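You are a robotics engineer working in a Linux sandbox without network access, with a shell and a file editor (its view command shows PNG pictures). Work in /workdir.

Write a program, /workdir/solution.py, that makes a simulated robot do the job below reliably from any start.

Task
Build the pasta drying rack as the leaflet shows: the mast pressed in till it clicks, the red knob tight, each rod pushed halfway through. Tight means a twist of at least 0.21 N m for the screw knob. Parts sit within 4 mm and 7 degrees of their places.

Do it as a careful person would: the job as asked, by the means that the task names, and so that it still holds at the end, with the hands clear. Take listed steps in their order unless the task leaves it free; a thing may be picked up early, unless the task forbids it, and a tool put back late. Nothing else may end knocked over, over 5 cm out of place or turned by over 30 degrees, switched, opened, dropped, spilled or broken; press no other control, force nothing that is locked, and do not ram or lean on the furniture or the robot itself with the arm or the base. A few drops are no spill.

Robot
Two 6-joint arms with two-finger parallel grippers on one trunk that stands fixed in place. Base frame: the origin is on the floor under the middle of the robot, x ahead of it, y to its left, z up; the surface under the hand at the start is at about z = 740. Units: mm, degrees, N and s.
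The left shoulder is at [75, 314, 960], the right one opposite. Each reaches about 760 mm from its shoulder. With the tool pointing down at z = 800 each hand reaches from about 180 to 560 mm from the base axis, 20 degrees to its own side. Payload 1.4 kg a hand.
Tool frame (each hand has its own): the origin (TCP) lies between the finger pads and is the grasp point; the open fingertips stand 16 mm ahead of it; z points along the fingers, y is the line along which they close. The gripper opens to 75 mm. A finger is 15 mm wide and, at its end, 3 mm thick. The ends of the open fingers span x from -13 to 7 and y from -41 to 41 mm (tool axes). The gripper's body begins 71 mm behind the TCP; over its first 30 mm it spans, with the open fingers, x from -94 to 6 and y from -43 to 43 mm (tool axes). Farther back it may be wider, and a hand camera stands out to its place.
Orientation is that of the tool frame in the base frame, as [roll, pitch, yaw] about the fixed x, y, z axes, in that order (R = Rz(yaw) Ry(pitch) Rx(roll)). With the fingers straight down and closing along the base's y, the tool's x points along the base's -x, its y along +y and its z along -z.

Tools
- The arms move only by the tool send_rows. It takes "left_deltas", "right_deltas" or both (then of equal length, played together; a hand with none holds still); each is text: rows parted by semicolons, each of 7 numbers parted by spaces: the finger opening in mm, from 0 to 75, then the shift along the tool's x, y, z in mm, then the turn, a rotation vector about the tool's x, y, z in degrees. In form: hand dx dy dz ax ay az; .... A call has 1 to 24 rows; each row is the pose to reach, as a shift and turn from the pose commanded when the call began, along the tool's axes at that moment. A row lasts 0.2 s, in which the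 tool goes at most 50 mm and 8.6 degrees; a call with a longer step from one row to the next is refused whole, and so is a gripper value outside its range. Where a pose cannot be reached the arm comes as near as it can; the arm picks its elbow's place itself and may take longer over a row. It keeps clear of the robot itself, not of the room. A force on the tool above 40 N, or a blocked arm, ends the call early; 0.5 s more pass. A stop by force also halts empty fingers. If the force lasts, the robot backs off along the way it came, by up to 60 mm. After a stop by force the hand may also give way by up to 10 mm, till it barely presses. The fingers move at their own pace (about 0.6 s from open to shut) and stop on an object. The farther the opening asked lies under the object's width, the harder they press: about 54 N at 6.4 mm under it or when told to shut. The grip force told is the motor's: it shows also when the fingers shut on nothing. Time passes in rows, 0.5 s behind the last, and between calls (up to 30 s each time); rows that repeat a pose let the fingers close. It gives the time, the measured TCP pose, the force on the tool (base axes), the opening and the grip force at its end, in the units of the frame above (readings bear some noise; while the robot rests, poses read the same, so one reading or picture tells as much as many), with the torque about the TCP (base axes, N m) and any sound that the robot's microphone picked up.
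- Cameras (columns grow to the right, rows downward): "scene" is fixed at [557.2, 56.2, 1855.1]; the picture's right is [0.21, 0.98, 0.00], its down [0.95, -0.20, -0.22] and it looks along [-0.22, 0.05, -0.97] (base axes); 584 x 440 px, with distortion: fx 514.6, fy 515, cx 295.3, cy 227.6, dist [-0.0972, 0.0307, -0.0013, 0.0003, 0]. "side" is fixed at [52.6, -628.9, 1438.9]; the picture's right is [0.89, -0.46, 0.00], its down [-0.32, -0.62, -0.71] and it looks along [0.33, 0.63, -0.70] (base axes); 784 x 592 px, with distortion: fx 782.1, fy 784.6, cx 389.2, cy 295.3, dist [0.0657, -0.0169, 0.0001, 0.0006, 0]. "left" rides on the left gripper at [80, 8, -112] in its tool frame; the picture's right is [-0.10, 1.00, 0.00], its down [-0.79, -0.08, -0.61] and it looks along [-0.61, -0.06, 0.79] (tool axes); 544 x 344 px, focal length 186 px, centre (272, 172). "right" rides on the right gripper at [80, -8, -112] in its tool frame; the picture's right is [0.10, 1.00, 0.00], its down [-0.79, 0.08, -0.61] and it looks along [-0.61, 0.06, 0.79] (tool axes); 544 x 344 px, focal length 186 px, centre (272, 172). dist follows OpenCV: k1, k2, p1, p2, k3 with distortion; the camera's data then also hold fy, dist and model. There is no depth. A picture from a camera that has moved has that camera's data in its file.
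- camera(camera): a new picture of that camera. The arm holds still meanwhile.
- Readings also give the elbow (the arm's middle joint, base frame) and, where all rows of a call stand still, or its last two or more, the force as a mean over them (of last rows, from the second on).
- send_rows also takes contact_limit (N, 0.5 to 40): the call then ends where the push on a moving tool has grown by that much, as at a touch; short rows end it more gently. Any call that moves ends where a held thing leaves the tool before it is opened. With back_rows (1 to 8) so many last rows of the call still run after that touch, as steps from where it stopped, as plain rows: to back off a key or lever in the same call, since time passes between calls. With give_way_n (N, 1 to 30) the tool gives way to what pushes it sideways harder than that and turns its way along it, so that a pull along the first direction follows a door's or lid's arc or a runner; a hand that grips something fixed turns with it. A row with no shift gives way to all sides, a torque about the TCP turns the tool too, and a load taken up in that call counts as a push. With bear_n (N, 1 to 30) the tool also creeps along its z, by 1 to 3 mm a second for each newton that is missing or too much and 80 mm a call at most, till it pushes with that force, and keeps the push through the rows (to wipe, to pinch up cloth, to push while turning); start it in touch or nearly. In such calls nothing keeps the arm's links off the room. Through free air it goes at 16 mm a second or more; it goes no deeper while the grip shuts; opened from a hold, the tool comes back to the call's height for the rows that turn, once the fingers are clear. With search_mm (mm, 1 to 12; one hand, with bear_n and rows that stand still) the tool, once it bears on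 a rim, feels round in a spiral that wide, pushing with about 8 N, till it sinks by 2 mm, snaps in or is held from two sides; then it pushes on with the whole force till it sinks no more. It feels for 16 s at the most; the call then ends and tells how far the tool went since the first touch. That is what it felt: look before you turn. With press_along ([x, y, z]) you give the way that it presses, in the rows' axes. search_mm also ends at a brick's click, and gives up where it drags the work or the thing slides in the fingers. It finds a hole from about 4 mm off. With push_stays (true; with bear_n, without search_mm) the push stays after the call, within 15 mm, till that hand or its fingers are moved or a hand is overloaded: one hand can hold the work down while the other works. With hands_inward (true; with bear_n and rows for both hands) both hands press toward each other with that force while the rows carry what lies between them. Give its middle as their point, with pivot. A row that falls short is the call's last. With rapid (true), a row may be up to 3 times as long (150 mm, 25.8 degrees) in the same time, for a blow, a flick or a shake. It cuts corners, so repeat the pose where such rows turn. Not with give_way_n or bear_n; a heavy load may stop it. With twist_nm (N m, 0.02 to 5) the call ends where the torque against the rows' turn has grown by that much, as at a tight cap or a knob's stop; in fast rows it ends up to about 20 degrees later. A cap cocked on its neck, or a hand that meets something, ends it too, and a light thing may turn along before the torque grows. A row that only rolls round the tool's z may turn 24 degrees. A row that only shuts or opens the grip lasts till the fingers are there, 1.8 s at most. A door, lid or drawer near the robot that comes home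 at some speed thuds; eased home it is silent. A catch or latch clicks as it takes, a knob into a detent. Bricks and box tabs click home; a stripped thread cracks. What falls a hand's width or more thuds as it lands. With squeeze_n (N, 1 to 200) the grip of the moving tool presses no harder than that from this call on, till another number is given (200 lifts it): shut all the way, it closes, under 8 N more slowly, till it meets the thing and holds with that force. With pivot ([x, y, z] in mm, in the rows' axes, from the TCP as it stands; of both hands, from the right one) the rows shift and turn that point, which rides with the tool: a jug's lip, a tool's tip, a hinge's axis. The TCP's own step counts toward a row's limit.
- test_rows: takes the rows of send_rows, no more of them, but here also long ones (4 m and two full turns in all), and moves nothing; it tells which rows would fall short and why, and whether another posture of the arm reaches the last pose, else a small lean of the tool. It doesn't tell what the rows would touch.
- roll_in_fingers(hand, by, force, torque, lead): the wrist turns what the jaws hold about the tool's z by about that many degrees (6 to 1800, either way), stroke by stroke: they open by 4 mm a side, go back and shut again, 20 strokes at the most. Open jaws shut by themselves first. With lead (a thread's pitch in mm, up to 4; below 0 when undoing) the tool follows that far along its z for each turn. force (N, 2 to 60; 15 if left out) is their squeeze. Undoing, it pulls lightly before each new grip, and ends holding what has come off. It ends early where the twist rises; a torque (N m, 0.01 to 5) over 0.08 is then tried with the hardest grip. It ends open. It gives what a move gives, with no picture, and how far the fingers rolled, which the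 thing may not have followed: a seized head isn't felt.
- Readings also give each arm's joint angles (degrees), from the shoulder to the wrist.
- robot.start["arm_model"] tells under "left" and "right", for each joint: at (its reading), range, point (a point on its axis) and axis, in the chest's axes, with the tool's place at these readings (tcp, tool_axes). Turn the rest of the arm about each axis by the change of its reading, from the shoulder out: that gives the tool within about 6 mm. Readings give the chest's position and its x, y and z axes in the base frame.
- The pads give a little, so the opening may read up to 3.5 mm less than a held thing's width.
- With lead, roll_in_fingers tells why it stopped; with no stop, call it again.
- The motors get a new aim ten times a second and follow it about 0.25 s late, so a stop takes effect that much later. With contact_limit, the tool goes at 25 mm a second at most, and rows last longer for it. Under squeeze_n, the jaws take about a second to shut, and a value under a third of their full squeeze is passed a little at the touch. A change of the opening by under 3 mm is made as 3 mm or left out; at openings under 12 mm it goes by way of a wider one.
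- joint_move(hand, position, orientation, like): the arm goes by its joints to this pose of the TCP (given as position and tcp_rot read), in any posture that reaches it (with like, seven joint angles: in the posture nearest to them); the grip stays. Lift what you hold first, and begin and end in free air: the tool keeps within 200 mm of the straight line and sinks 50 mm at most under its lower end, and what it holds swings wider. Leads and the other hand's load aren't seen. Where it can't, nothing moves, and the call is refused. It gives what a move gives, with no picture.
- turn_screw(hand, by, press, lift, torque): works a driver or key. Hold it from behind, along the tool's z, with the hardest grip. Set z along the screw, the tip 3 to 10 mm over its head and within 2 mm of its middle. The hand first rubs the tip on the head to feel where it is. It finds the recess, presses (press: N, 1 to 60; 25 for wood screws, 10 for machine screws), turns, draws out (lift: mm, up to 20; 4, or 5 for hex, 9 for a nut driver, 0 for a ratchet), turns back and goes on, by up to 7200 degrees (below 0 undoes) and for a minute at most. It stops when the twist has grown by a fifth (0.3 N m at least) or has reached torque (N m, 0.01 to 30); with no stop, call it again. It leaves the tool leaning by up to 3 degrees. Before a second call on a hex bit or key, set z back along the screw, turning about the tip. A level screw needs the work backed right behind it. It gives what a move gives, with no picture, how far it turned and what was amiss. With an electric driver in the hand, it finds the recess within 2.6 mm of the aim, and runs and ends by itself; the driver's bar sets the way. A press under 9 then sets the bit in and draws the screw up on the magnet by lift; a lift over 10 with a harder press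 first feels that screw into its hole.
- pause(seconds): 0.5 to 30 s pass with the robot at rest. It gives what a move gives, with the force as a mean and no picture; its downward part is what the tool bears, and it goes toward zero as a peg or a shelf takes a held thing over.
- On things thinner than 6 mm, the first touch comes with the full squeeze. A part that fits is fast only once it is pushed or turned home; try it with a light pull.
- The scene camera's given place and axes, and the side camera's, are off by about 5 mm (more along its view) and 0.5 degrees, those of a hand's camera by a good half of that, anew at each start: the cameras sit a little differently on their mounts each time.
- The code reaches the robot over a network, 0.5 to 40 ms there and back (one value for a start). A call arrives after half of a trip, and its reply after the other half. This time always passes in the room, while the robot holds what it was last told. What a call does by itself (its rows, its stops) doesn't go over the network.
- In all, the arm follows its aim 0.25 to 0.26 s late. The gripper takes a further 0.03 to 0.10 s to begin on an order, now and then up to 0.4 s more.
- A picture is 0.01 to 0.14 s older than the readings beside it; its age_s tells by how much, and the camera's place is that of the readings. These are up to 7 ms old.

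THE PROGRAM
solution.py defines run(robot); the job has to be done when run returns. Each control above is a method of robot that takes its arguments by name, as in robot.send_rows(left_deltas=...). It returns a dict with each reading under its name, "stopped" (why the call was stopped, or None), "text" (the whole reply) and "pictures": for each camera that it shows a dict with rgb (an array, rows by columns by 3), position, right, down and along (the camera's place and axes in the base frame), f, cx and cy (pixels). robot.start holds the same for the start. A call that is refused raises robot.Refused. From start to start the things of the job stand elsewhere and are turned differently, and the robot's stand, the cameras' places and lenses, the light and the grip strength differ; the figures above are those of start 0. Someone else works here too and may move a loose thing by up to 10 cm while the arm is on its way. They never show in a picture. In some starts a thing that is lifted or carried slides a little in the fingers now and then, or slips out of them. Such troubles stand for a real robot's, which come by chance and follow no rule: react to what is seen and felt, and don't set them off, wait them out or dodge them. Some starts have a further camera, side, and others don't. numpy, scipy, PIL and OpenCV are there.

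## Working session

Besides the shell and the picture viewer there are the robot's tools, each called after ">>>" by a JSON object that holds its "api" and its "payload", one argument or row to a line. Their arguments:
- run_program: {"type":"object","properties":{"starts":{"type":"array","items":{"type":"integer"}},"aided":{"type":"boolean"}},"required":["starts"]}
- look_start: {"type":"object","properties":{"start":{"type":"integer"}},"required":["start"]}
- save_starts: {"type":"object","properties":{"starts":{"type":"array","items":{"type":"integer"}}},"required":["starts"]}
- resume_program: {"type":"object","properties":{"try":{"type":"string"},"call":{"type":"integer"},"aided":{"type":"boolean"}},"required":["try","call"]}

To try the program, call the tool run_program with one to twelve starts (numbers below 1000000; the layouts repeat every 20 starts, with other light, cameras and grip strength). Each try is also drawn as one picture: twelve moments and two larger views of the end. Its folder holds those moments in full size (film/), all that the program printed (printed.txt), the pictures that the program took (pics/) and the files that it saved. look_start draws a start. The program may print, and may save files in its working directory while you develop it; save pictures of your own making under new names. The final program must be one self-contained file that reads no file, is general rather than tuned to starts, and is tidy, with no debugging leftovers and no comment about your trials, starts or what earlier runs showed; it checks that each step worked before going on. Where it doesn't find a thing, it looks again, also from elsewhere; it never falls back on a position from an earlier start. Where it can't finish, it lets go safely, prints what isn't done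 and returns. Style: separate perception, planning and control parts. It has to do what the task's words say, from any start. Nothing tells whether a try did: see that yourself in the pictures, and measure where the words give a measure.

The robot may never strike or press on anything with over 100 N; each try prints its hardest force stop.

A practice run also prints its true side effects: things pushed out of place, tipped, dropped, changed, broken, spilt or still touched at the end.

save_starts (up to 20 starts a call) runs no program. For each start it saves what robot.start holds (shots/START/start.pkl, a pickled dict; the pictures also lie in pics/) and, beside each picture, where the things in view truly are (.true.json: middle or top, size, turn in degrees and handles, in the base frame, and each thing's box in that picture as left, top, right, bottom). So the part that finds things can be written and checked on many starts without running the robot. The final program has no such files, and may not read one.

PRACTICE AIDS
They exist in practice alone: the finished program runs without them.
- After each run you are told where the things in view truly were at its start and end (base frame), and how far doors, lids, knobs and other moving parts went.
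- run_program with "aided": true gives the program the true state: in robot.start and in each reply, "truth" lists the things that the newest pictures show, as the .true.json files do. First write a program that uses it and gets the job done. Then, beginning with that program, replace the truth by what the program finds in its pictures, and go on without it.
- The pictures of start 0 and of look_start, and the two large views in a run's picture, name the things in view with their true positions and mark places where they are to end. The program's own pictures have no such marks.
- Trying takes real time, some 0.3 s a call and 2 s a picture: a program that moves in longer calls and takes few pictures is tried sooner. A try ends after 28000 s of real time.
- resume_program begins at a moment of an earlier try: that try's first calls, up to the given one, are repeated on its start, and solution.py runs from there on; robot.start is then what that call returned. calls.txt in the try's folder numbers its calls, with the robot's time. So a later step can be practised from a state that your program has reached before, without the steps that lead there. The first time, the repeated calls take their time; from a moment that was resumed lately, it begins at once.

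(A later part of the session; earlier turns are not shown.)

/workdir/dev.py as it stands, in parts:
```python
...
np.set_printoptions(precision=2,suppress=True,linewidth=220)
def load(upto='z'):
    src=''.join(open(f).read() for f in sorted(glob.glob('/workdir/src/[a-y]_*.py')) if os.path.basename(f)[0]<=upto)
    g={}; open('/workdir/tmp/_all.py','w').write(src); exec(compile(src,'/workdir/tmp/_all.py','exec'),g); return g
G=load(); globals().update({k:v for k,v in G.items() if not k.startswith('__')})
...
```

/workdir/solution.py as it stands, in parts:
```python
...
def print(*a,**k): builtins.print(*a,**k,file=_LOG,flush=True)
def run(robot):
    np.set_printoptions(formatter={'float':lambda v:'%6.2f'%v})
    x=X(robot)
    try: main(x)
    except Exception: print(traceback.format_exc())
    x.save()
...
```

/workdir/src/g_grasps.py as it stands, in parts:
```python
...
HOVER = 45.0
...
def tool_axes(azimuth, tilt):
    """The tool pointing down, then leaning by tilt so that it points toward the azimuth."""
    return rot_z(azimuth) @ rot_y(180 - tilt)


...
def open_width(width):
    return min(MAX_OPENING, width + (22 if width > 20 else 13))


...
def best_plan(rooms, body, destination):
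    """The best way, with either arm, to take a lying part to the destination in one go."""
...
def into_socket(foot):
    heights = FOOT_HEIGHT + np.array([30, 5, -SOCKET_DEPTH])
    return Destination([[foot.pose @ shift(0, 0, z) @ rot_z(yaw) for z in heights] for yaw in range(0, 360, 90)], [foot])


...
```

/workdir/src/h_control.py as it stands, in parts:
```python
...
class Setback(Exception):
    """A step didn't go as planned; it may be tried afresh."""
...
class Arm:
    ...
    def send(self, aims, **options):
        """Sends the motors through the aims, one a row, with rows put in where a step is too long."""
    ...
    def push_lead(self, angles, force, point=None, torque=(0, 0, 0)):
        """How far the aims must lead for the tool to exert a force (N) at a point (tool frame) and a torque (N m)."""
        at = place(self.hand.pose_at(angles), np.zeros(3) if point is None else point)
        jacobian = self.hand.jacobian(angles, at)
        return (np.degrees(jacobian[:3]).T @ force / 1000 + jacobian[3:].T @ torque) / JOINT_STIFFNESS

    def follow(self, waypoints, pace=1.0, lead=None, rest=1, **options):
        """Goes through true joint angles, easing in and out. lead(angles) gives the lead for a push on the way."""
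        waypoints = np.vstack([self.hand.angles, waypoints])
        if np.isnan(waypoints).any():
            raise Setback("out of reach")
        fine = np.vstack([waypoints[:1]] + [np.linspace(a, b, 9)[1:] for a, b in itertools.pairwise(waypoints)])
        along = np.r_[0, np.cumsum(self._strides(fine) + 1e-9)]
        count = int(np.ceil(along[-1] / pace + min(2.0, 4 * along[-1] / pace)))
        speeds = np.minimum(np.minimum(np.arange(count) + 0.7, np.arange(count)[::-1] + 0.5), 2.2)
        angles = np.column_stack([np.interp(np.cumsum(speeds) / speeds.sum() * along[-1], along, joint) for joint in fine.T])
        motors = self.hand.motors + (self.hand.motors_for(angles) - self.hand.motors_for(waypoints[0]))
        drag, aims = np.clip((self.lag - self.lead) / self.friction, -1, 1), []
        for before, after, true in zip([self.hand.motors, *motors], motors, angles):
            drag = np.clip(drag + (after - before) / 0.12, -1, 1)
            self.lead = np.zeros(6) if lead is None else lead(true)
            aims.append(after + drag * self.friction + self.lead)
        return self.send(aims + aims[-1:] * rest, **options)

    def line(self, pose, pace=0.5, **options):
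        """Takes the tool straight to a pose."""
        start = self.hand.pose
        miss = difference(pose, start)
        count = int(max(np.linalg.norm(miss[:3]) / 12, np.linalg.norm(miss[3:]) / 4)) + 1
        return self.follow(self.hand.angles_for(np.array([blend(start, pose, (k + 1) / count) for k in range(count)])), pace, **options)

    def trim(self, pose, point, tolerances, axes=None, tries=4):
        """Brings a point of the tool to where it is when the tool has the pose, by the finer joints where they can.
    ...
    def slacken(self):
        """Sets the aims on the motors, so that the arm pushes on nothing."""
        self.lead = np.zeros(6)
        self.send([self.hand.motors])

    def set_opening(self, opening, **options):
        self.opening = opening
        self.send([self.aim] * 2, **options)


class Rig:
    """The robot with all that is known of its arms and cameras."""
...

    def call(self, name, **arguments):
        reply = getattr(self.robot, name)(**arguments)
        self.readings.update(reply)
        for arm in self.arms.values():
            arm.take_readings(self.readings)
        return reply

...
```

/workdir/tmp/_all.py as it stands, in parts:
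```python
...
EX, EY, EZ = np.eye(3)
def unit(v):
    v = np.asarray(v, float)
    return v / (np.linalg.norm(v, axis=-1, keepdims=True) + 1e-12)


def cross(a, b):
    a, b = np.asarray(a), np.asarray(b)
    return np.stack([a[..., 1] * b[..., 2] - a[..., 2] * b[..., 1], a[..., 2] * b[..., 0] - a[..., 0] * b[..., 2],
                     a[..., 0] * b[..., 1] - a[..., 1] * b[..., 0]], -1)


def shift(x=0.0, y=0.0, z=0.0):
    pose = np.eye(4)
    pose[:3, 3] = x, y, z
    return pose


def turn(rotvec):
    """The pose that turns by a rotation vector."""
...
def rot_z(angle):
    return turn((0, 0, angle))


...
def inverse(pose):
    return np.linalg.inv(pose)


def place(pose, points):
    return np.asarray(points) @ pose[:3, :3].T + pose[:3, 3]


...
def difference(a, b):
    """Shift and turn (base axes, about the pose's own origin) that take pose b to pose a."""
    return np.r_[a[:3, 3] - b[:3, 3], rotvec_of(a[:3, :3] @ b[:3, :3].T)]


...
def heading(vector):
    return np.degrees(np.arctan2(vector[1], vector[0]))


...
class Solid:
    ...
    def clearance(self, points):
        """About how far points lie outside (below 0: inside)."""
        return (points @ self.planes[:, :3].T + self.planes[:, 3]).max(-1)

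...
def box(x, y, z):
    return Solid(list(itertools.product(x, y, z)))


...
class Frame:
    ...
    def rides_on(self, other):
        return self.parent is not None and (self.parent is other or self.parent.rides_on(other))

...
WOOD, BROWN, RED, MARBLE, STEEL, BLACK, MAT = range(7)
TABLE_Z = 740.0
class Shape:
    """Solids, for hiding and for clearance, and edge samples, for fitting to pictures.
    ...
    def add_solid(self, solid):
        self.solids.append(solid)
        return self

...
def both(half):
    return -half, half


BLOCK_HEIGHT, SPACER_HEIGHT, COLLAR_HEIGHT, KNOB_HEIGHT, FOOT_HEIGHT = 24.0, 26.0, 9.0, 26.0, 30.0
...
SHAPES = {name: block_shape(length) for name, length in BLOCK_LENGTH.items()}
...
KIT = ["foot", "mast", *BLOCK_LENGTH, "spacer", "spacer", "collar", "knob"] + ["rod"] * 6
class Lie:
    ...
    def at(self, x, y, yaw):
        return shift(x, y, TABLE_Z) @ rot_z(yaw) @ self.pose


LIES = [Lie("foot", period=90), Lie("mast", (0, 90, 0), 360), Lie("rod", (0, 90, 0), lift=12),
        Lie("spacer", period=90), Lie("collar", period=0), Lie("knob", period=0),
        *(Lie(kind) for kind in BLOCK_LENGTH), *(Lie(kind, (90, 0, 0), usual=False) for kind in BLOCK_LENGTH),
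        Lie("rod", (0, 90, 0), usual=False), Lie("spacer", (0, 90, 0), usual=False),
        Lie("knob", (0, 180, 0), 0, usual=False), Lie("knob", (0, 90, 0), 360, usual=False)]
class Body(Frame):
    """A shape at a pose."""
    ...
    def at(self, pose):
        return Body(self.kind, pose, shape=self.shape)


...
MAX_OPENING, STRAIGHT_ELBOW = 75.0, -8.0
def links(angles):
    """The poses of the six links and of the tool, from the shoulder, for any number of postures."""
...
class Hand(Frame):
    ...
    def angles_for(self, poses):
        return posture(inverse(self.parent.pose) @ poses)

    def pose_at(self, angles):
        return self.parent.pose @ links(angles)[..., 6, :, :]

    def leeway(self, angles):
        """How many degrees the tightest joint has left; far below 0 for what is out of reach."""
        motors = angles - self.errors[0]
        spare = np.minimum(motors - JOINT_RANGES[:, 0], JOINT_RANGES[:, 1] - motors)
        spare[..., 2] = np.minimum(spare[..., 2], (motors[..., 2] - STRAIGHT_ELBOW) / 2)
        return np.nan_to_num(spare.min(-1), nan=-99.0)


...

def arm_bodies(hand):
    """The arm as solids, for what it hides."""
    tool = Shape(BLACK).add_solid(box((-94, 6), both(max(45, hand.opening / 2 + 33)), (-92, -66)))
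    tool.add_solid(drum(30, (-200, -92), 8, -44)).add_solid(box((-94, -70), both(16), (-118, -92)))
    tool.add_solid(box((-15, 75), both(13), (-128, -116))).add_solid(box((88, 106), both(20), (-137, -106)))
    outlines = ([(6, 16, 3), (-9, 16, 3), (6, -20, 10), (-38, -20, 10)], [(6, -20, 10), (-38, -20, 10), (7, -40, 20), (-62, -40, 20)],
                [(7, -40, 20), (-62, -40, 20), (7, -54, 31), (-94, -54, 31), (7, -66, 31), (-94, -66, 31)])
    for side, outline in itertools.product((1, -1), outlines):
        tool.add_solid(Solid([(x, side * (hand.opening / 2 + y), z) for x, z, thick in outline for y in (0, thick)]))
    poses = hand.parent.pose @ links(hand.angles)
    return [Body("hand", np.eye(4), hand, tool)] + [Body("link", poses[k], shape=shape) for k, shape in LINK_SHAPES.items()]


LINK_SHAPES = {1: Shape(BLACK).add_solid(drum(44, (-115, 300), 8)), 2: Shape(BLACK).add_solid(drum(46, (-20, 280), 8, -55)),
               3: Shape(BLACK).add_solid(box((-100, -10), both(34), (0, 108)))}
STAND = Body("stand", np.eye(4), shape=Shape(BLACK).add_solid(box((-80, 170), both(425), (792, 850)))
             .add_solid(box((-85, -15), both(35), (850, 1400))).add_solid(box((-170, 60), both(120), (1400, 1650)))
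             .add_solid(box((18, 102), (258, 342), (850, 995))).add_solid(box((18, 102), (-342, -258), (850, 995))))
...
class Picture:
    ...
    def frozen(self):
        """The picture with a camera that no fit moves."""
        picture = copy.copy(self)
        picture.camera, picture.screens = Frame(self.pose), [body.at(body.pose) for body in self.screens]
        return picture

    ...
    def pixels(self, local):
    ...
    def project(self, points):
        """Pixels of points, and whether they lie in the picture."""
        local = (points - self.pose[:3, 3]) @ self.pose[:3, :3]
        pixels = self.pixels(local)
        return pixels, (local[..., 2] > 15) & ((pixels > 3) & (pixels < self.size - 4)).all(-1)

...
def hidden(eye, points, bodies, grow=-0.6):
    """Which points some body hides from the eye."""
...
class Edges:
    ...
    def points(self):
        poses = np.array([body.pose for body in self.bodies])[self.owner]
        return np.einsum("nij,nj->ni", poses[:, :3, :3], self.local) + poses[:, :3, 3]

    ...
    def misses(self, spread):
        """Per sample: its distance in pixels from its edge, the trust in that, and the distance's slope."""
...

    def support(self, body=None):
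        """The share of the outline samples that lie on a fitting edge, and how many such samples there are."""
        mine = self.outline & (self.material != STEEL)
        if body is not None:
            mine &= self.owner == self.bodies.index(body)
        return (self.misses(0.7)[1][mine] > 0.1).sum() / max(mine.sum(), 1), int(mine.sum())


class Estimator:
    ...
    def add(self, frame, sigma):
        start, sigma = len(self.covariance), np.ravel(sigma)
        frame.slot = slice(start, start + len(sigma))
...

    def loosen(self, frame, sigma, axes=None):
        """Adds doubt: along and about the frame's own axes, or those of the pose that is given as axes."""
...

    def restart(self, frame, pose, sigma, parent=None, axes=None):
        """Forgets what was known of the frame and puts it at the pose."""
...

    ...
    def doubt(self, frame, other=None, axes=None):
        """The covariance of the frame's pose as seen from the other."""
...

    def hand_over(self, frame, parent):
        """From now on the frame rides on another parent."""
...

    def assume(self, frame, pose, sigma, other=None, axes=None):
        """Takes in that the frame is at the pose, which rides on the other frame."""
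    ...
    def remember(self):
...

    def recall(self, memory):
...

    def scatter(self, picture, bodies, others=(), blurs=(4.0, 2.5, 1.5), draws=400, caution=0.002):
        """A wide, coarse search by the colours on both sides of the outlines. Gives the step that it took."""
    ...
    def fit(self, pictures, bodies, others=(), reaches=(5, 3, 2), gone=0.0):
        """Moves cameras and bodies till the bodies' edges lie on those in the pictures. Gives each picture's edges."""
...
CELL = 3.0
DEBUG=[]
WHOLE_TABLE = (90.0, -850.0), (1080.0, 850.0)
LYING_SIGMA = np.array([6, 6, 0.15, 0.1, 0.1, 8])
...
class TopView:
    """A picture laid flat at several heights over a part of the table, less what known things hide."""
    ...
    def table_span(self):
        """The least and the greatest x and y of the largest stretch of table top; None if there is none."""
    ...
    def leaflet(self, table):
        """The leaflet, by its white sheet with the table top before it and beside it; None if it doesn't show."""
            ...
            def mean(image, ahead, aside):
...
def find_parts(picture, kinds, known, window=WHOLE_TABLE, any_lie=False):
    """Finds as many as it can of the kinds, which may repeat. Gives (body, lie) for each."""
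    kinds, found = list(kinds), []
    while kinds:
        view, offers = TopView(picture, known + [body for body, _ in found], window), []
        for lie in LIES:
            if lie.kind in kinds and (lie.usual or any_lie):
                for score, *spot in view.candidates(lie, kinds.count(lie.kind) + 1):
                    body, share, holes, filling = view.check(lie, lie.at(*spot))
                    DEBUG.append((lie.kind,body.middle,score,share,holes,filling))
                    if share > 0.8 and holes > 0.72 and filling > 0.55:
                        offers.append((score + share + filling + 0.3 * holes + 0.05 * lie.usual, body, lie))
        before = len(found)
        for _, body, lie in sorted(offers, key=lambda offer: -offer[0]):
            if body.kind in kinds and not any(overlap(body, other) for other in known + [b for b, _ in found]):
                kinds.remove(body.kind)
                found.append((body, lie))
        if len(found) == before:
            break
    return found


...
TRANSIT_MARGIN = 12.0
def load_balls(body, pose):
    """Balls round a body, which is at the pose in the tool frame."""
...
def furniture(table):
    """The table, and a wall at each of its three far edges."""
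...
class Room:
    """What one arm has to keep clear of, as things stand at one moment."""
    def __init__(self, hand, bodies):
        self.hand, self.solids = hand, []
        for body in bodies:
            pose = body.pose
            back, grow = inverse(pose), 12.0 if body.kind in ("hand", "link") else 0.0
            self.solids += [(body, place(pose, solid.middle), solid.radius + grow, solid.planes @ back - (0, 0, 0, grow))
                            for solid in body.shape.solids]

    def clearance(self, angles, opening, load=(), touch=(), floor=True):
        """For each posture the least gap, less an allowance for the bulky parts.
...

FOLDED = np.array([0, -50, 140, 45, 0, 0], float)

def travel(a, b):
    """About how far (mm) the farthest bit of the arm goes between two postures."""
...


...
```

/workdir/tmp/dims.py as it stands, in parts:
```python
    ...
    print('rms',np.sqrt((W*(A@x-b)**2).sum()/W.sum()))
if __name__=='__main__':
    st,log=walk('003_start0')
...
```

```bash
cd /workdir; python3 - <<'EOF'
s=open('/workdir/src/c_arm.py').read()
s=s.replace('''def arm_bodies(hand):
    """The arm as solids, for what it hides."""
    tool = Shape(BLACK).add_solid(box((-94, 6), both(max(45, hand.opening / 2 + 33)), (-92, -66)))''','''@functools.lru_cache(32)
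def tool_shape(opening):
    tool = Shape(BLACK).add_solid(box((-94, 6), both(max(45, opening / 2 + 33)), (-92, -66)))''')
s=s.replace('''side * (hand.opening / 2 + y), z) for x, z, thick in outline for y in (0, thick)]))
    poses = hand.parent.pose @ links(hand.angles)
    return [Body("hand", np.eye(4), hand, tool)] + [Body("link", poses[k], shape=shape) for k, shape in LINK_SHAPES.items()]
''','''side * (opening / 2 + y), z) for x, z, thick in outline for y in (0, thick)]))
    return tool


def arm_bodies(hand, angles=None, opening=None):
    """The arm as solids: as it is, or as it would be."""
    poses, tool = hand.parent.pose @ links(hand.angles if angles is None else angles), tool_shape(round(opening or hand.opening))
    bodies = [Body("hand", np.eye(4), hand, tool) if angles is None else Body("hand", poses[6], shape=tool)]
    return bodies + [Body("link", poses[k], shape=shape) for k, shape in LINK_SHAPES.items()]
''')
open('/workdir/src/c_arm.py','w').write(s)
s=open('/workdir/src/f_room.py').read()
s=s.replace("FOLDED = np.array([0, -50, 140, 45, 0, 0], float)","FOLDED = np.array([0, -50, 125, 55, 0, 0], float)")
s=s.replace("self.hand, self.solids = hand, []","self.hand, self.bodies, self.solids = hand, list(bodies), []")
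open('/workdir/src/f_room.py','w').write(s)
s=open('/workdir/src/e_finder.py').read()
s=s.replace("DEBUG=[]\n","").replace("DEBUG.append((lie.kind,body.middle,score,share,holes,filling))","note('   offer', lie.kind, lie.usual, body.middle, np.array([score, share, holes, filling]), level=2)  # dev")
open('/workdir/src/e_finder.py','w').write(s)
s=open('/workdir/src/g_grasps.py').read()
s+='''

def viewpoint(room, mount, target, way, things, other_eye=None):
    """A posture from which the hand's camera sees well how things meet at the target, which they reach along the way."""
    hand = room.hand
    axes = np.array([tool_axes(azimuth, tilt) @ rot_z(roll) for azimuth in range(0, 360, 15) for tilt in range(0, 91, 15)
                     for roll in (-80, -40, 0, 40, 80)])
    spots = np.array([(15, 0, 60), (25, 0, 100), (20, 0, 160), (35, 75, 30), (35, -75, 30), (20, 100, 80), (20, -100, 80)])
    angles = hand.angles_for(shift(*target) @ axes[:, None] @ np.array([shift(*-spot) for spot in spots])).reshape(-1, 6)
    angles = np.vstack([hand.angles, angles[hand.leeway(angles) > 6]])
    cameras = hand.pose_at(angles) @ mount
    across = np.linalg.svd(np.array([way]))[2][1:]

    def sharpness(eyes):
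        rays = target - eyes
        return (np.eye(3) - unit(rays)[..., None] * unit(rays)[..., None, :]) * 1e6 / (rays ** 2).sum(-1)[..., None, None]

    information = sharpness(cameras[:, :3, 3]) + 0.5 * np.eye(3) + (0 if other_eye is None else sharpness(other_eye))
    costs = np.log(np.trace(across @ np.linalg.inv(information) @ across.T, axis1=1, axis2=2))
    costs += np.minimum(travel(angles, hand.angles), 300) / 1000 + np.exp(-hand.leeway(angles) / 6)
    local = (inverse(cameras) @ (*target, 1))[:, :3]
    order = np.argsort(costs)
    order = order[(np.abs(local[order, :2]) < local[order, 2:] * (1.0, 0.62)).all(1)][:900]
    order = order[room.clearance(angles[order], hand.opening) > TRANSIT_MARGIN + 3][:60]
    samples = [place(thing.pose, thing.shape.point) for thing in things]
    samples = [points[np.argsort(np.linalg.norm(points - target, axis=1))[:60]] for points in samples]
    screens = [body for body in room.bodies if body.kind not in ("table", "walls")] + list(things)
    best = np.inf, None
    for k in order:
        if costs[k] + 0.3 < best[0]:
            own = arm_bodies(hand, angles[k])[:1]
            seen = [1 - hidden(cameras[k, :3, 3], points, screens + own, -1.2).mean() for points in samples]
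            best = min(best, (costs[k] - np.log(min(seen) + 0.01), k))
    return None if best[1] is None else angles[best[1]]
'''
open('/workdir/src/g_grasps.py','w').write(s)
EOF
cat > src/i_bench.py <<'EOF'


# =====================================================================================
# Perception: keeping track of the table and of the parts
# =====================================================================================

class Bench:
    """What is known of the table and the parts, kept up to date from pictures."""

    def __init__(self, rig):
        self.rig, self.estimator = rig, rig.estimator
        self.table = self.leaflet = self.rest = None
        self.parts, self.lies, self.astray = [], {}, set()

    @property
    def fittings(self):
        return [body for body in (self.leaflet, self.rest) if body]

    @property
    def missing(self):
        """The kinds of the parts whose places aren't known."""
        known = collections.Counter(part.kind for part in self.parts if part not in self.astray)
        return list((collections.Counter(KIT) - known).elements())

    def loose(self, kind):
        return [part for part in self.lies if part.kind == kind and part not in self.astray]

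    def room(self, arm, without=(), other_arm=True, also=()):
        bodies = [part for part in self.parts if part is not arm.held and part not in without]
        bodies += [STAND, *furniture(self.table), *self.fittings, *also]
        if other_arm:
            bodies += arm_bodies(self.rig.other(arm).hand)
        return Room(arm.hand, bodies)

    def lay(self, part, lie, pose, sigma=LYING_SIGMA):
        """From now on the part lies on the table, at about the pose."""
        middle, axes = place(pose, part.shape.middle), pose[:3, :3] @ lie.pose[:3, :3].T
        pose = lie.at(*middle[:2], heading(axes[:, 0]))
        self.estimator.restart(part, pose, sigma, axes=shift(*middle))
        self.lies[part] = lie
        self.astray.discard(part)

    def lose(self, part):
        """The part is not where it was thought to be. It stays there as an obstacle till it is found."""
        self.estimator.hand_over(part, None)
        self.lies.pop(part, None)
        self.astray.add(part)

    def observe(self, *names, pictures=None, unsure=()):
        """Takes pictures and fits all that is known to them, first the bodies that are unsure. Gives their edges."""
        pictures = pictures or [self.rig.picture(name) for name in names]
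        estimator, memory = self.estimator, self.estimator.remember()
        while True:
            bodies = [part for part in self.parts if part not in self.astray]
            if not bodies:
                return []
            others, gone = bodies + self.fittings[:1], 0.0
            for picture in pictures:
                swing = np.sqrt(np.trace(estimator.doubt(picture.camera, bodies[0])[3:, 3:]))
                if picture.camera.parent and swing > 1.2 and not picture.camera.rides_on(bodies[0]):
                    gone += estimator.scatter(picture, bodies, others, (7, 4, 2.5, 1.5), caution=0.001)
            if unsure:
                gone += estimator.scatter(pictures[0], list(unsure), others)
            found = estimator.fit(pictures, bodies, others, gone=gone)
            for edges in found:  # dev
                show(edges, estimator)  # dev
            poor = [edges for edges in found if len(edges) and edges.support()[0] < 0.45]
            strays = {part for edges in found if edges not in poor for part in self.lies
                      if part in bodies and edges.support(part)[0] < 0.4 and edges.support(part)[1] >= 16
                      and edges.size(part) > 12}
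            if not poor and not strays:
                return found
            note('poor', len(poor), 'strays', [p.kind for p in strays])  # dev
            estimator.recall(memory)
            pictures = [edges.picture for edges in found if edges not in poor]
            for part in strays:
                self.lose(part)
            memory = estimator.remember()
            if not pictures:
                return []

    def search(self, picture, window=WHOLE_TABLE, any_lie=False):
        """Looks for the missing parts in a picture."""
        known = [part for part in self.parts if part not in self.astray] + self.fittings
        for body, lie in find_parts(picture, self.missing, known, window, any_lie):
            part = min((part for part in self.astray if part.kind == body.kind), default=body,
                       key=lambda part: np.linalg.norm(part.middle - body.middle))
            if part is body:
                self.parts.append(part)
            self.lay(part, lie, body.pose, LYING_SIGMA * (3, 3, 1, 1, 1, 1))
            self.estimator.fit([picture.frozen()], [part], known, (3,), memoryless=True)
            note('found', part.kind, part.middle, lie.usual)  # dev
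        rods = [rod for rod in self.loose("rod") if self.lies[rod].usual]
        if len(rods) == KIT.count("rod"):
            middle = np.mean([rod.middle for rod in rods], axis=0)
            self.rest = Body("rod rest", shift(*middle[:2], TABLE_Z) @ rot_z(heading(rods[0].pose[:3, 2]) + 90))

    def map_table(self, picture):
        """Notes the table's edges and the leaflet."""
        view = TopView(picture, [])
        span = view.table_span()
        if span is not None:
            self.table = span if self.table is None else np.array([np.minimum(self.table[0], span[0]),
                                                                   np.maximum(self.table[1], span[1])])
            self.leaflet = view.leaflet(self.table) or self.leaflet
EOF
python3 - <<'EOF'
s=open('/workdir/src/i_bench.py').read()
s=s.replace('''            self.estimator.fit([picture.frozen()], [part], known, (3,), memoryless=True)
''','')
s=s.replace('''    def search(self, picture, window=WHOLE_TABLE, any_lie=False):
        """Looks for the missing parts in a picture."""
        known = [part for part in self.parts if part not in self.astray] + self.fittings
        for body, lie in find_parts(picture, self.missing, known, window, any_lie):''','''    def search(self, picture, window=WHOLE_TABLE, any_lie=False):
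        """Looks for the missing parts in a picture, and fits those that it finds."""
        known = [part for part in self.parts if part not in self.astray] + self.fittings
        fresh = []
        for body, lie in find_parts(picture, self.missing, known, window, any_lie):''')
s=s.replace('''            note('found', part.kind, part.middle, lie.usual)  # dev
''','''            fresh.append(part)
            note('found', part.kind, part.middle, lie.usual)  # dev
        if fresh:
            show(self.estimator.fit([picture], fresh, known + fresh, (3, 2))[0], self.estimator)  # dev only
            self.estimator.fit([picture], fresh, known + fresh, (3, 2))  # final only
''')
open('/workdir/src/i_bench.py','w').write(s)
s=open('/workdir/src/d_vision.py').read()
s=s.replace('''    def support(self, body=None):''','''    def size(self, body):
        """How many pixels the body's samples span."""
        return np.ptp(self.pixels[self.owner == self.bodies.index(body)], axis=0).max()

    def support(self, body=None):''')
s=s.replace('''        mine = self.outline & (self.material != STEEL)
        if body is not None:''','''        if not len(self) or body not in self.bodies + [None]:
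            return 0.0, 0
        mine = self.outline & (self.material != STEEL)
        if body is not None:''')
open('/workdir/src/d_vision.py','w').write(s)
s=open('/workdir/src/h_control.py').read()
s=s.replace('''    def call(self, name, **arguments):''','''    def other(self, arm):
        return self.arms["left" if arm.side == "right" else "right"]

    def call(self, name, **arguments):''')
s=s.replace('''        return self.send(aims + aims[-1:] * rest, **options)''','''        reply = self.send(aims + aims[-1:] * rest, **options)
        trace(self, motors, drag, lead)  # dev
        return reply''')
open('/workdir/src/h_control.py','w').write(s)
EOF
cat > src/j_skills.py <<'EOF'


# =====================================================================================
# Control: moving about, looking round and handling parts
# =====================================================================================

SURVEY = ((340, 330, 10, -12), (360, 120, -50, 5), (450, 230, 15, 18), (270, 200, -80, -10), (300, 470, 20, -20),
          (260, 60, -20, -25), (480, 400, 0, 20), (450, 60, -20, 25))
GRIPPED_SIGMA = np.array([1.0, 0.3, 1.0, 0.4, 1.5, 0.4])
SLID_SIGMA = np.array([4, 0.1, 4, 0.2, 6, 0.2])


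def sees(edges, body, least=10):
    """Whether some picture shows the body where it is thought to be."""
    return any(share > 0.6 and count >= least for share, count in (one.support(body) for one in edges))


class Worker:
    """The skills that all the steps share."""

    def __init__(self, robot):
        self.rig = Rig(robot)
        self.bench, self.estimator, self.arms = Bench(self.rig), self.rig.estimator, list(self.rig.arms.values())

    def load(self, arm):
        return load_balls(arm.held, arm.held.offset) if arm.held else ()

    def go(self, arm, angles, opening=None):
        """Takes the arm to a posture by a clear path; the other arm makes way if it has to."""
        if np.isnan(angles).any():
            raise Setback("out of reach")
        if travel(angles, arm.hand.angles) < 15 and opening in (None, arm.opening):
            return
        widest, other = max(arm.hand.opening, opening or 0), self.rig.other(arm)
        for last in (False, True):
            room = self.bench.room(arm)
            alone = self.bench.room(arm, other_arm=False).clearance(angles, widest, self.load(arm), floor=False)
            blocked = room.clearance(angles, widest, self.load(arm), floor=False) < np.minimum(alone, TRANSIT_MARGIN) - 0.5
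            path = None if blocked and not last else room.path(arm.hand.angles, angles, widest, self.load(arm))
            if path is not None:
                arm.opening = opening or arm.opening
                return arm.follow(path[1:], 0.8 if arm.held else 1.0)
            if last or other.held or self.parked(other):
                raise Setback("no clear path")
            self.park(other)

    def parked(self, arm):
        return np.abs(arm.hand.angles - FOLDED)[1:4].max() < 6

    def park(self, arm):
        """Folds the arm up where it hides least of the table from the scene camera."""
        room, outward = self.bench.room(arm), 1 if arm.side == "left" else -1
        spots = np.stack(np.meshgrid(*np.linspace(*self.bench.table, 16).T, TABLE_Z), -1).reshape(-1, 3)
        eye, options = self.rig.cameras["scene"].pose[:3, 3], []
        for swing in range(0, 91, 15):
            angles = FOLDED + (outward * swing, 0, 0, 0, 0, 0)
            if room.clearance(angles, arm.hand.opening, self.load(arm)) > TRANSIT_MARGIN + 3:
                options.append((hidden(eye, spots, arm_bodies(arm.hand, angles), 15).sum() + swing / 40, swing, angles))
        for *_, angles in sorted(options):
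            path = room.path(arm.hand.angles, angles, arm.hand.opening, self.load(arm))
            if path is not None:
                return arm.follow(path[1:])
        raise Setback("no clear path to fold the arm")

    def look_round(self, first=False):
        """Looks for the missing parts: with the fixed cameras, then with the hands' from more and more places."""
        bench, fixed = self.bench, [name for name in self.rig.cameras if name not in self.rig.arms]
        for arm in self.arms:
            if not self.parked(arm):
                self.park(arm)
        for name in fixed:
            picture = self.rig.picture(name)
            if first and name == "scene":
                bench.map_table(picture)
            bench.observe(pictures=[picture])
            bench.search(picture, any_lie=not first)
        for arm, mirror in zip(self.arms, (1, -1)):
            for number, (x, y, azimuth, tilt) in enumerate(SURVEY):
                if not bench.missing and not (first and number < 3):
                    break
                angles = arm.hand.angles_for(shift(x, mirror * y, TABLE_Z + 170) @ tool_axes(mirror * azimuth, tilt))
                if arm.hand.leeway(angles) > 4 and bench.room(arm).clearance(angles, MAX_OPENING) > 20:
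                    self.go(arm, angles)
                    for edges in bench.observe(arm.side):
                        if bench.missing and edges.support()[1] > 100:
                            bench.search(edges.picture, any_lie=not first)
            if not self.parked(arm):
                self.park(arm)

    def survey(self):
        picture = self.rig.picture("scene", self.rig.robot.start["pictures"]["scene"])
        self.bench.map_table(picture)
        if self.bench.table is None:
            raise Setback("the table doesn't show")
        self.look_round(first=True)

    def confirm(self, arm, part):
        """Looks at a lying part from close by. Tells whether it is still there; if not, seeks it round about."""
        before, middle = part.pose, part.middle
        self.estimator.loosen(part, (2.5, 2.5, 0, 0, 0, 3), shift(*middle))
        picture = self.rig.picture(arm.side)
        edges = self.bench.observe(pictures=[picture], unsure=[part])
        if not sees(edges, part):
            self.bench.lose(part)
        if self.bench.astray:
            self.bench.search(picture, (middle[:2] - 260, middle[:2] + 260), any_lie=True)
        miss = difference(part.pose @ shift(*part.shape.middle), before @ shift(*part.shape.middle))
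        return part in self.bench.lies and np.linalg.norm(miss[:3]) < 10 and np.linalg.norm(miss[3:]) < 10

    def take(self, part, plan):
        """Grips a lying part as planned and lifts it."""
        arm = self.rig.arms[plan.side]
        hand, above = arm.hand, shift(0, 0, HOVER)
        self.go(arm, hand.angles_for(above @ part.pose @ plan.grip), open_width(plan.width))
        if not self.confirm(arm, part):
            raise Setback(f"the {part.kind} has been moved")
        tool = part.pose @ plan.grip
        arm.line(shift(0, 0, 18 + part.shape.size.min() / 2) @ tool, 0.7)
        arm.line(shift(0, 0, 2) @ tool, 0.35)
        arm.trim(tool, (0, 0, 12), (1.2, 1.2, 0.8, 2, 2, 2), tries=3)
        note('at grip', difference(hand.pose, tool))  # dev
        if np.linalg.norm(difference(hand.pose, tool)[:3]) > 5:
            arm.line(above @ hand.pose)
            raise Setback(f"the fingers didn't get round the {part.kind}")
        arm.set_opening(0)
        note('grip width', hand.opening, plan.width)  # dev
        if not -5 < hand.opening - plan.width < 2.5:
            arm.set_opening(min(MAX_OPENING, max(open_width(plan.width), hand.opening + 12)))
            arm.line(above @ hand.pose)
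            raise Setback(f"the fingers missed the {part.kind}")
        self.hold(arm, part)
        arm.line(above @ hand.pose)
        self.inspect(arm)
        return arm

    def hold(self, arm, part):
        """From now on the part rides on the hand, squared and centred by the fingers."""
        arm.held, arm.width = part, arm.hand.opening
        self.bench.lies.pop(part, None)
        self.estimator.hand_over(part, arm.hand)
        middle = place(part.offset, part.shape.middle)
        self.estimator.loosen(part, (0.7, 4, 0.7, 3, 1, 3), arm.hand.pose)
        across = part.offset[:3, np.abs(part.offset[1, :3]).argmax()]
        if part.kind in ("collar", "knob", "rod") and abs(part.offset[1, 2]) < 0.7:
            across = unit(EY - part.offset[:3, 2] * part.offset[1, 2])
        squared = turn(np.degrees(cross(across, EY) * np.sign(across[1]))) @ part.offset
        squared[1, 3] -= place(squared, part.shape.middle)[1]
        self.estimator.assume(part, arm.hand.pose @ squared, (99, 0.6, 99, 0.8, 99, 0.8), arm.hand, arm.hand.pose)

    def inspect(self, arm, *watchers):
        """Measures how the held part sits in the fingers. Gives the edges."""
        part = arm.held
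        self.estimator.loosen(part, GRIPPED_SIGMA, arm.hand.pose)
        before = part.offset
        pictures = [self.rig.picture(one.side) for one in (arm, *watchers)]
        memory = self.estimator.remember()
        edges = self.bench.observe(pictures=pictures)
        if min([one.support(part)[0] for one in edges if one.support(part)[1] >= 10], default=0) < 0.75:
            note('slid?')  # dev
            self.estimator.recall(memory)
            self.estimator.loosen(part, SLID_SIGMA, arm.hand.pose)
            edges = self.bench.observe(pictures=pictures, unsure=[part])
        note('in hand', difference(part.offset, before), [one.support(part) for one in edges])  # dev
        if not sees(edges, part):
            raise Setback(f"the {part.kind} doesn't show in the fingers")
        return edges

    def let_go(self, arm, parent=None):
        """Opens the fingers; the part stays where it is."""
        part, arm.held = arm.held, None
        arm.slacken()
        self.estimator.hand_over(part, parent)
        arm.set_opening(min(MAX_OPENING, arm.width + 14))

    def watch(self, arm, target, way, things, postures):
        """Brings the other hand's camera to where it sees the target, clear of the arm in these postures."""
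        watcher = self.rig.other(arm)
        sweep = [body for angles in postures for body in arm_bodies(arm.hand, angles, arm.hand.opening + 14)]
        room = self.bench.room(watcher, also=sweep)
        eye = (arm.hand.pose_at(postures[0]) @ arm.camera.offset)[:3, 3]
        angles = viewpoint(room, watcher.camera.offset, target, way, things, eye)
        path = None if angles is None else self.bench.room(watcher).path(watcher.hand.angles, angles, watcher.hand.opening)
        if path is None:
            note('no viewpoint')  # dev
            if not self.parked(watcher):
                self.park(watcher)
            return ()
        if travel(angles, watcher.hand.angles) > 1:
            watcher.follow(path[1:])
        return (watcher,)
EOF
cat > harness.py <<'EOF'


# ---- development harness (not part of the final program) ----
import builtins, pickle, traceback, time, os, io, sys
np.set_printoptions(precision=2, suppress=True, linewidth=220, formatter={'float': lambda v: '%.2f' % v})
class _Dev:
    log = None; robot = None; calls = []; traces = []; level = 1; pics = True; n = 0; t = 0; start = None
def note(*a, level=1):
    if level <= _Dev.level:
        builtins.print('%4d %6.1f' % (_Dev.n, _Dev.t), *[('%.2f' % v if isinstance(v, float) else str(v).replace('np.float64', '')) for v in a], file=_Dev.log or sys.stdout, flush=True)
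def show(edges, estimator):
    p = edges.picture; name = getattr(p, 'tag', 'x')
    if len(edges):
        note('  pic', name, 'sup %.2f/%d' % edges.support(), ' '.join('%s:%.2f/%d' % (b.kind[:5], *edges.support(b)) for b in edges.bodies if edges.support(b)[1] > 5 and edges.support(b)[0] < .8))
    if _Dev.pics:
        s = 2; im = cv2.resize((255 * (p.rgb / 255) ** 0.75).astype(np.uint8)[:, :, ::-1], None, fx=s, fy=s, interpolation=cv2.INTER_CUBIC)
        if len(edges):
            trust = edges.misses(0.7)[1]
            for u, o, w in zip(p.project(edges.points())[0], edges.outline, trust):
                cv2.circle(im, tuple(np.round(((u + 0.5) * s - 0.5) * 16).astype(int)), 12, (0, 0, 255) if o and w < .1 else (0, 255, 255) if o else (255, 0, 255), -1, cv2.LINE_AA, 4)
        os.makedirs('fit', exist_ok=True); cv2.imwrite('fit/%s.jpg' % name, im, [1, 88])
def trace(arm, motors, drag, lead):
    _Dev.traces.append((_Dev.n, arm.side, motors[0], motors[-1], arm.hand.motors, arm.aim, drag, lead is not None, arm.held is not None))
class _Robot:
    def __init__(s, robot): s.r = robot; s.start = robot.start; s.Refused = robot.Refused
    def __getattr__(s, name):
        def call(**k):
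            o = getattr(s.r, name)(**k); _Dev.n += 1; _Dev.t = o.get('t', _Dev.t); _Dev.calls.append((name, k, o))
            if o.get('stopped') or 'short' in o['text']: note('!!', ' | '.join(l for l in o['text'].split('\n') if 'stop' in l or 'short' in l))
            for l in o['text'].split('\n'):
                if any(w in l for w in ('sound', 'heard', 'click', 'thud', 'crack')): note('SOUND', l, [k for k in o if not k.startswith(('left', 'right', 'chest'))])
            return o
        return call
_picture = Rig.picture
def _tagged(self, name, data=None):
    p = _picture(self, name, data); p.tag = '%04d_%s' % (_Dev.n, name); return p
Rig.picture = _tagged
def _shared():
    return {**{'shape' + k: v for k, v in SHAPES.items()}, **{'lie%d' % k: v for k, v in enumerate(LIES)}, 'stand': STAND}
def save_state(job, name):
    ids = {id(v): k for k, v in _shared().items()}
    class P(pickle.Pickler):
        def persistent_id(s, o):
            if isinstance(o, _Robot) or type(o).__name__ == 'Replay': return 'robot'
            if isinstance(o, type) and globals().get(o.__name__) is o: return 'class:' + o.__name__
            return ids.get(id(o))
    with open('state_%s.pkl' % name, 'wb') as f: P(f).dump((job, _Dev.n))
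    note('STATE', name, 'call', _Dev.n)
def load_state(path, robot):
    table = {**_shared(), 'robot': robot}
    class U(pickle.Unpickler):
        def persistent_load(s, k): return globals()[k[6:]] if k.startswith('class:') else table[k]
    job, _Dev.n = U(open(path, 'rb')).load(); return job
def dev_run(robot, main):
    _Dev.log = open('log.txt', 'w'); t = time.process_time(); w = time.time()
    try: main(_Robot(robot))
    except BaseException: note(traceback.format_exc()); builtins.print('CRASH', traceback.format_exc()[-300:])
    note('END cpu %.0f real %.0f' % (time.process_time() - t, time.time() - w))
    pickle.dump((robot.start, _Dev.calls), open('log.pkl', 'wb')); pickle.dump(_Dev.traces, open('traces.pkl', 'wb'))
EOF
cat > build.py <<'EOF'
"""build.py final | dev [experiment.py]"""
import glob,sys,re
def source(dev):
    lines=''.join(open(f).read() for f in sorted(glob.glob('/workdir/src/[a-y]_*.py'))).split('\n')
    if dev: return '\n'.join(l for l in lines if not l.endswith('# final only'))+open('/workdir/harness.py').read()
    return '\n'.join(l.replace('  # final only','') for l in lines if not l.endswith(('# dev','# dev only')))
if __name__=='__main__':
    s=source(sys.argv[1]=='dev')
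    if sys.argv[1]=='dev':
        s+=open(sys.argv[2]).read() if len(sys.argv)>2 else '\nmain=run\n'
        s+='\ndef run(robot): dev_run(robot, main)\n'
    compile(s,'solution.py','exec'); open('/workdir/solution.py','w').write(s); print(len(s.split('\n')),'lines')
EOF
python3 - <<'EOF'
s=open('/workdir/dev.py').read()
a=s.index("def load("); b=s.index("NAMES=")
s=s[:a]+'''import build
_src=build.source(True); open('/workdir/tmp/_all.py','w').write(_src); G={'__name__':'sol'}; exec(compile(_src,'/workdir/tmp/_all.py','exec'),G)
globals().update({k:v for k,v in G.items() if not k.startswith('__')}); Dev=G['_Dev']
'''+s[b:]
open('/workdir/dev.py','w').write(s)
EOF
cat > tmp/e4.py <<'EOF'
def main(robot):
    w=Worker(robot); w.survey(); save_state(w,'survey'); b=w.bench
    note('missing',b.missing,'table',b.table.ravel())
    foot,mast=b.loose('foot')[0],b.loose('mast')[0]
    dest=into_socket(foot); plan=best_plan([b.room(a,other_arm=False) for a in w.arms],mast,dest); note(plan)
    arm=w.take(mast,plan); hand=arm.hand
    def goal(z): return foot.pose@shift(0,0,FOOT_HEIGHT+z)@rot_z(90*plan.variant)
    def tool(z): return goal(z)@inverse(mast.offset)
    def rel(): return difference(inverse(goal(0))@mast.pose,np.eye(4))
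    w.go(arm,hand.angles_for(tool(30)))
    W=w.watch(arm,goal(0)[:3,3],EZ,[foot,mast.at(goal(8))],hand.angles_for(np.array([tool(z) for z in (8,-22)])))
    w.inspect(arm,*W); note('rel',rel())
    arm.line(tool(5),.4); tip=mast.offset[:3,3]
    for k in range(2):
        note(arm.trim(tool(4),tip,(.6,.6,1.5,1.5,1.5,1.5)),rel()); w.inspect(arm,*W); note('rel',rel(),np.sqrt(np.diag(w.estimator.doubt(mast,foot))))
    note(arm.trim(tool(4),tip,(.6,.6,1.5,1.5,1.5,1.5)),rel()); save_state(w,'over')
    for z in (-2,-8,-14,-20,-24):
        arm.line(tool(z),.15); note(z,'rel',rel(),arm.lag)
        if rel()[2]>z+3: break
    for F in (3,6,10,15,20,25,30):
        arm.follow([hand.angles_for(tool(rel()[2]-1))],lead=lambda q:arm.push_lead(q,-EZ*F,tip),rest=3); note('F',F,'rel',rel(),w.rig.readings[arm.side+'_contact_force'],arm.lag)
        if 'click' in _Dev.calls[-1][2]['text']: break
    arm.slacken(); w.inspect(arm,*W); note('rel',rel()); save_state(w,'in')
    w.park(w.rig.other(arm))
    arm.line(shift(-70,0,0)@hand.pose,.3,lead=lambda q:arm.push_lead(q,np.array([-8.,0,3]))); note('dragged',hand.pose[:3,3],arm.lag)
    w.let_go(arm); arm.line(hand.pose@shift(0,0,-50))
EOF
python3 build.py dev tmp/e4.py
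cat > tmp/fake.py <<'EOF'
# kinematics-only dry run with start pictures: catches coding errors before a real try
from dev import *
import time
s=int(sys.argv[1]); st=pickle.load(open(f'shots/{s}/start.pkl','rb'))
class R:
    start=st; Refused=Exception
w=Worker(R()); Dev.pics=False; b=w.bench
p=w.rig.picture('scene',st['pictures']['scene']); b.map_table(p); b.search(p)
for h in ('left','right'): b.observe(pictures=[w.rig.picture(h,st['pictures'][h])])
foot,mast=b.loose('foot')[0],b.loose('mast')[0]; t=time.time()
dest=into_socket(foot); plan=best_plan([b.room(a,other_arm=False) for a in w.arms],mast,dest); print(plan,time.time()-t)
a=w.arms[0]; t=time.time(); print(b.room(a).path(a.hand.angles,a.hand.angles_for(shift(0,0,45)@mast.pose@plan.grip),50),time.time()-t)
for a in w.arms: print(b.room(a).clearance(FOLDED,75),b.room(a).path(a.hand.angles,FOLDED,75))
t=time.time(); print(viewpoint(b.room(a),a.camera.offset,foot.middle+(0,0,15),EZ,[foot,mast.at(foot.pose@shift(0,0,38))]),time.time()-t)
EOF
./py tmp/fake.py 0
```

```text
1969 lines
   0    0.0 found collar [605.08 401.95 744.50] True
   0    0.0 found spacer [596.81 283.30 753.00] True
   0    0.0 found short block [262.96 524.03 752.00] True
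   0    0.0 found spacer [341.12 430.77 753.00] True
   0    0.0 found medium block [482.29 361.46 752.00] True
   0    0.0 found long block [302.35 287.18 752.00] True
   0    0.0 found rod [384.61 -278.70 757.00] True
   0    0.0 found rod [387.71 -314.52 757.00] True
   0    0.0 found knob [509.43 -20.01 753.00] True
   0    0.0 found rod [377.81 -207.11 757.00] True
   0    0.0 found mast [368.52 172.85 754.00] True
   0    0.0 found rod [380.57 -242.89 757.00] True
   0    0.0 found foot [342.61 49.83 755.00] True
   0    0.0 found rod [372.67 -171.42 757.00] True
   0    0.0   pic 0000_scene sup 0.98/1156 
   0    0.0   pic 0000_left sup 0.99/839 
   0    0.0   pic 0000_right sup 0.99/1072 
Plan(score=np.float64(-3.411303683654419), side='left', grip=array([[-0.26, 0.00, 0.97, -7.29],
       [0.00, 1.00, -0.00, 0.00],
       [-0.97, 0.00, -0.26, 154.07],
       [0.00, 0.00, 0.00, 1.00]]), width=np.float64(28.0), variant=np.int64(2), reached=np.int64(3)) 0.05750918388366699
[[43.21 5.40 102.46 75.13 3.62 41.13]
 [-16.72 43.11 91.06 59.72 5.94 -22.94]] 0.015909433364868164
[30.00] [[43.21 5.40 102.46 75.13 3.62 41.13]
 [0.00 -50.00 125.00 55.00 0.00 0.00]]
[30.00] [[46.19 17.20 80.71 78.94 1.19 41.90]
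 [0.00 -50.00 125.00 55.00 0.00 0.00]]
[42.29 43.98 68.79 67.41 -0.10 87.32] 0.39035844802856445
```

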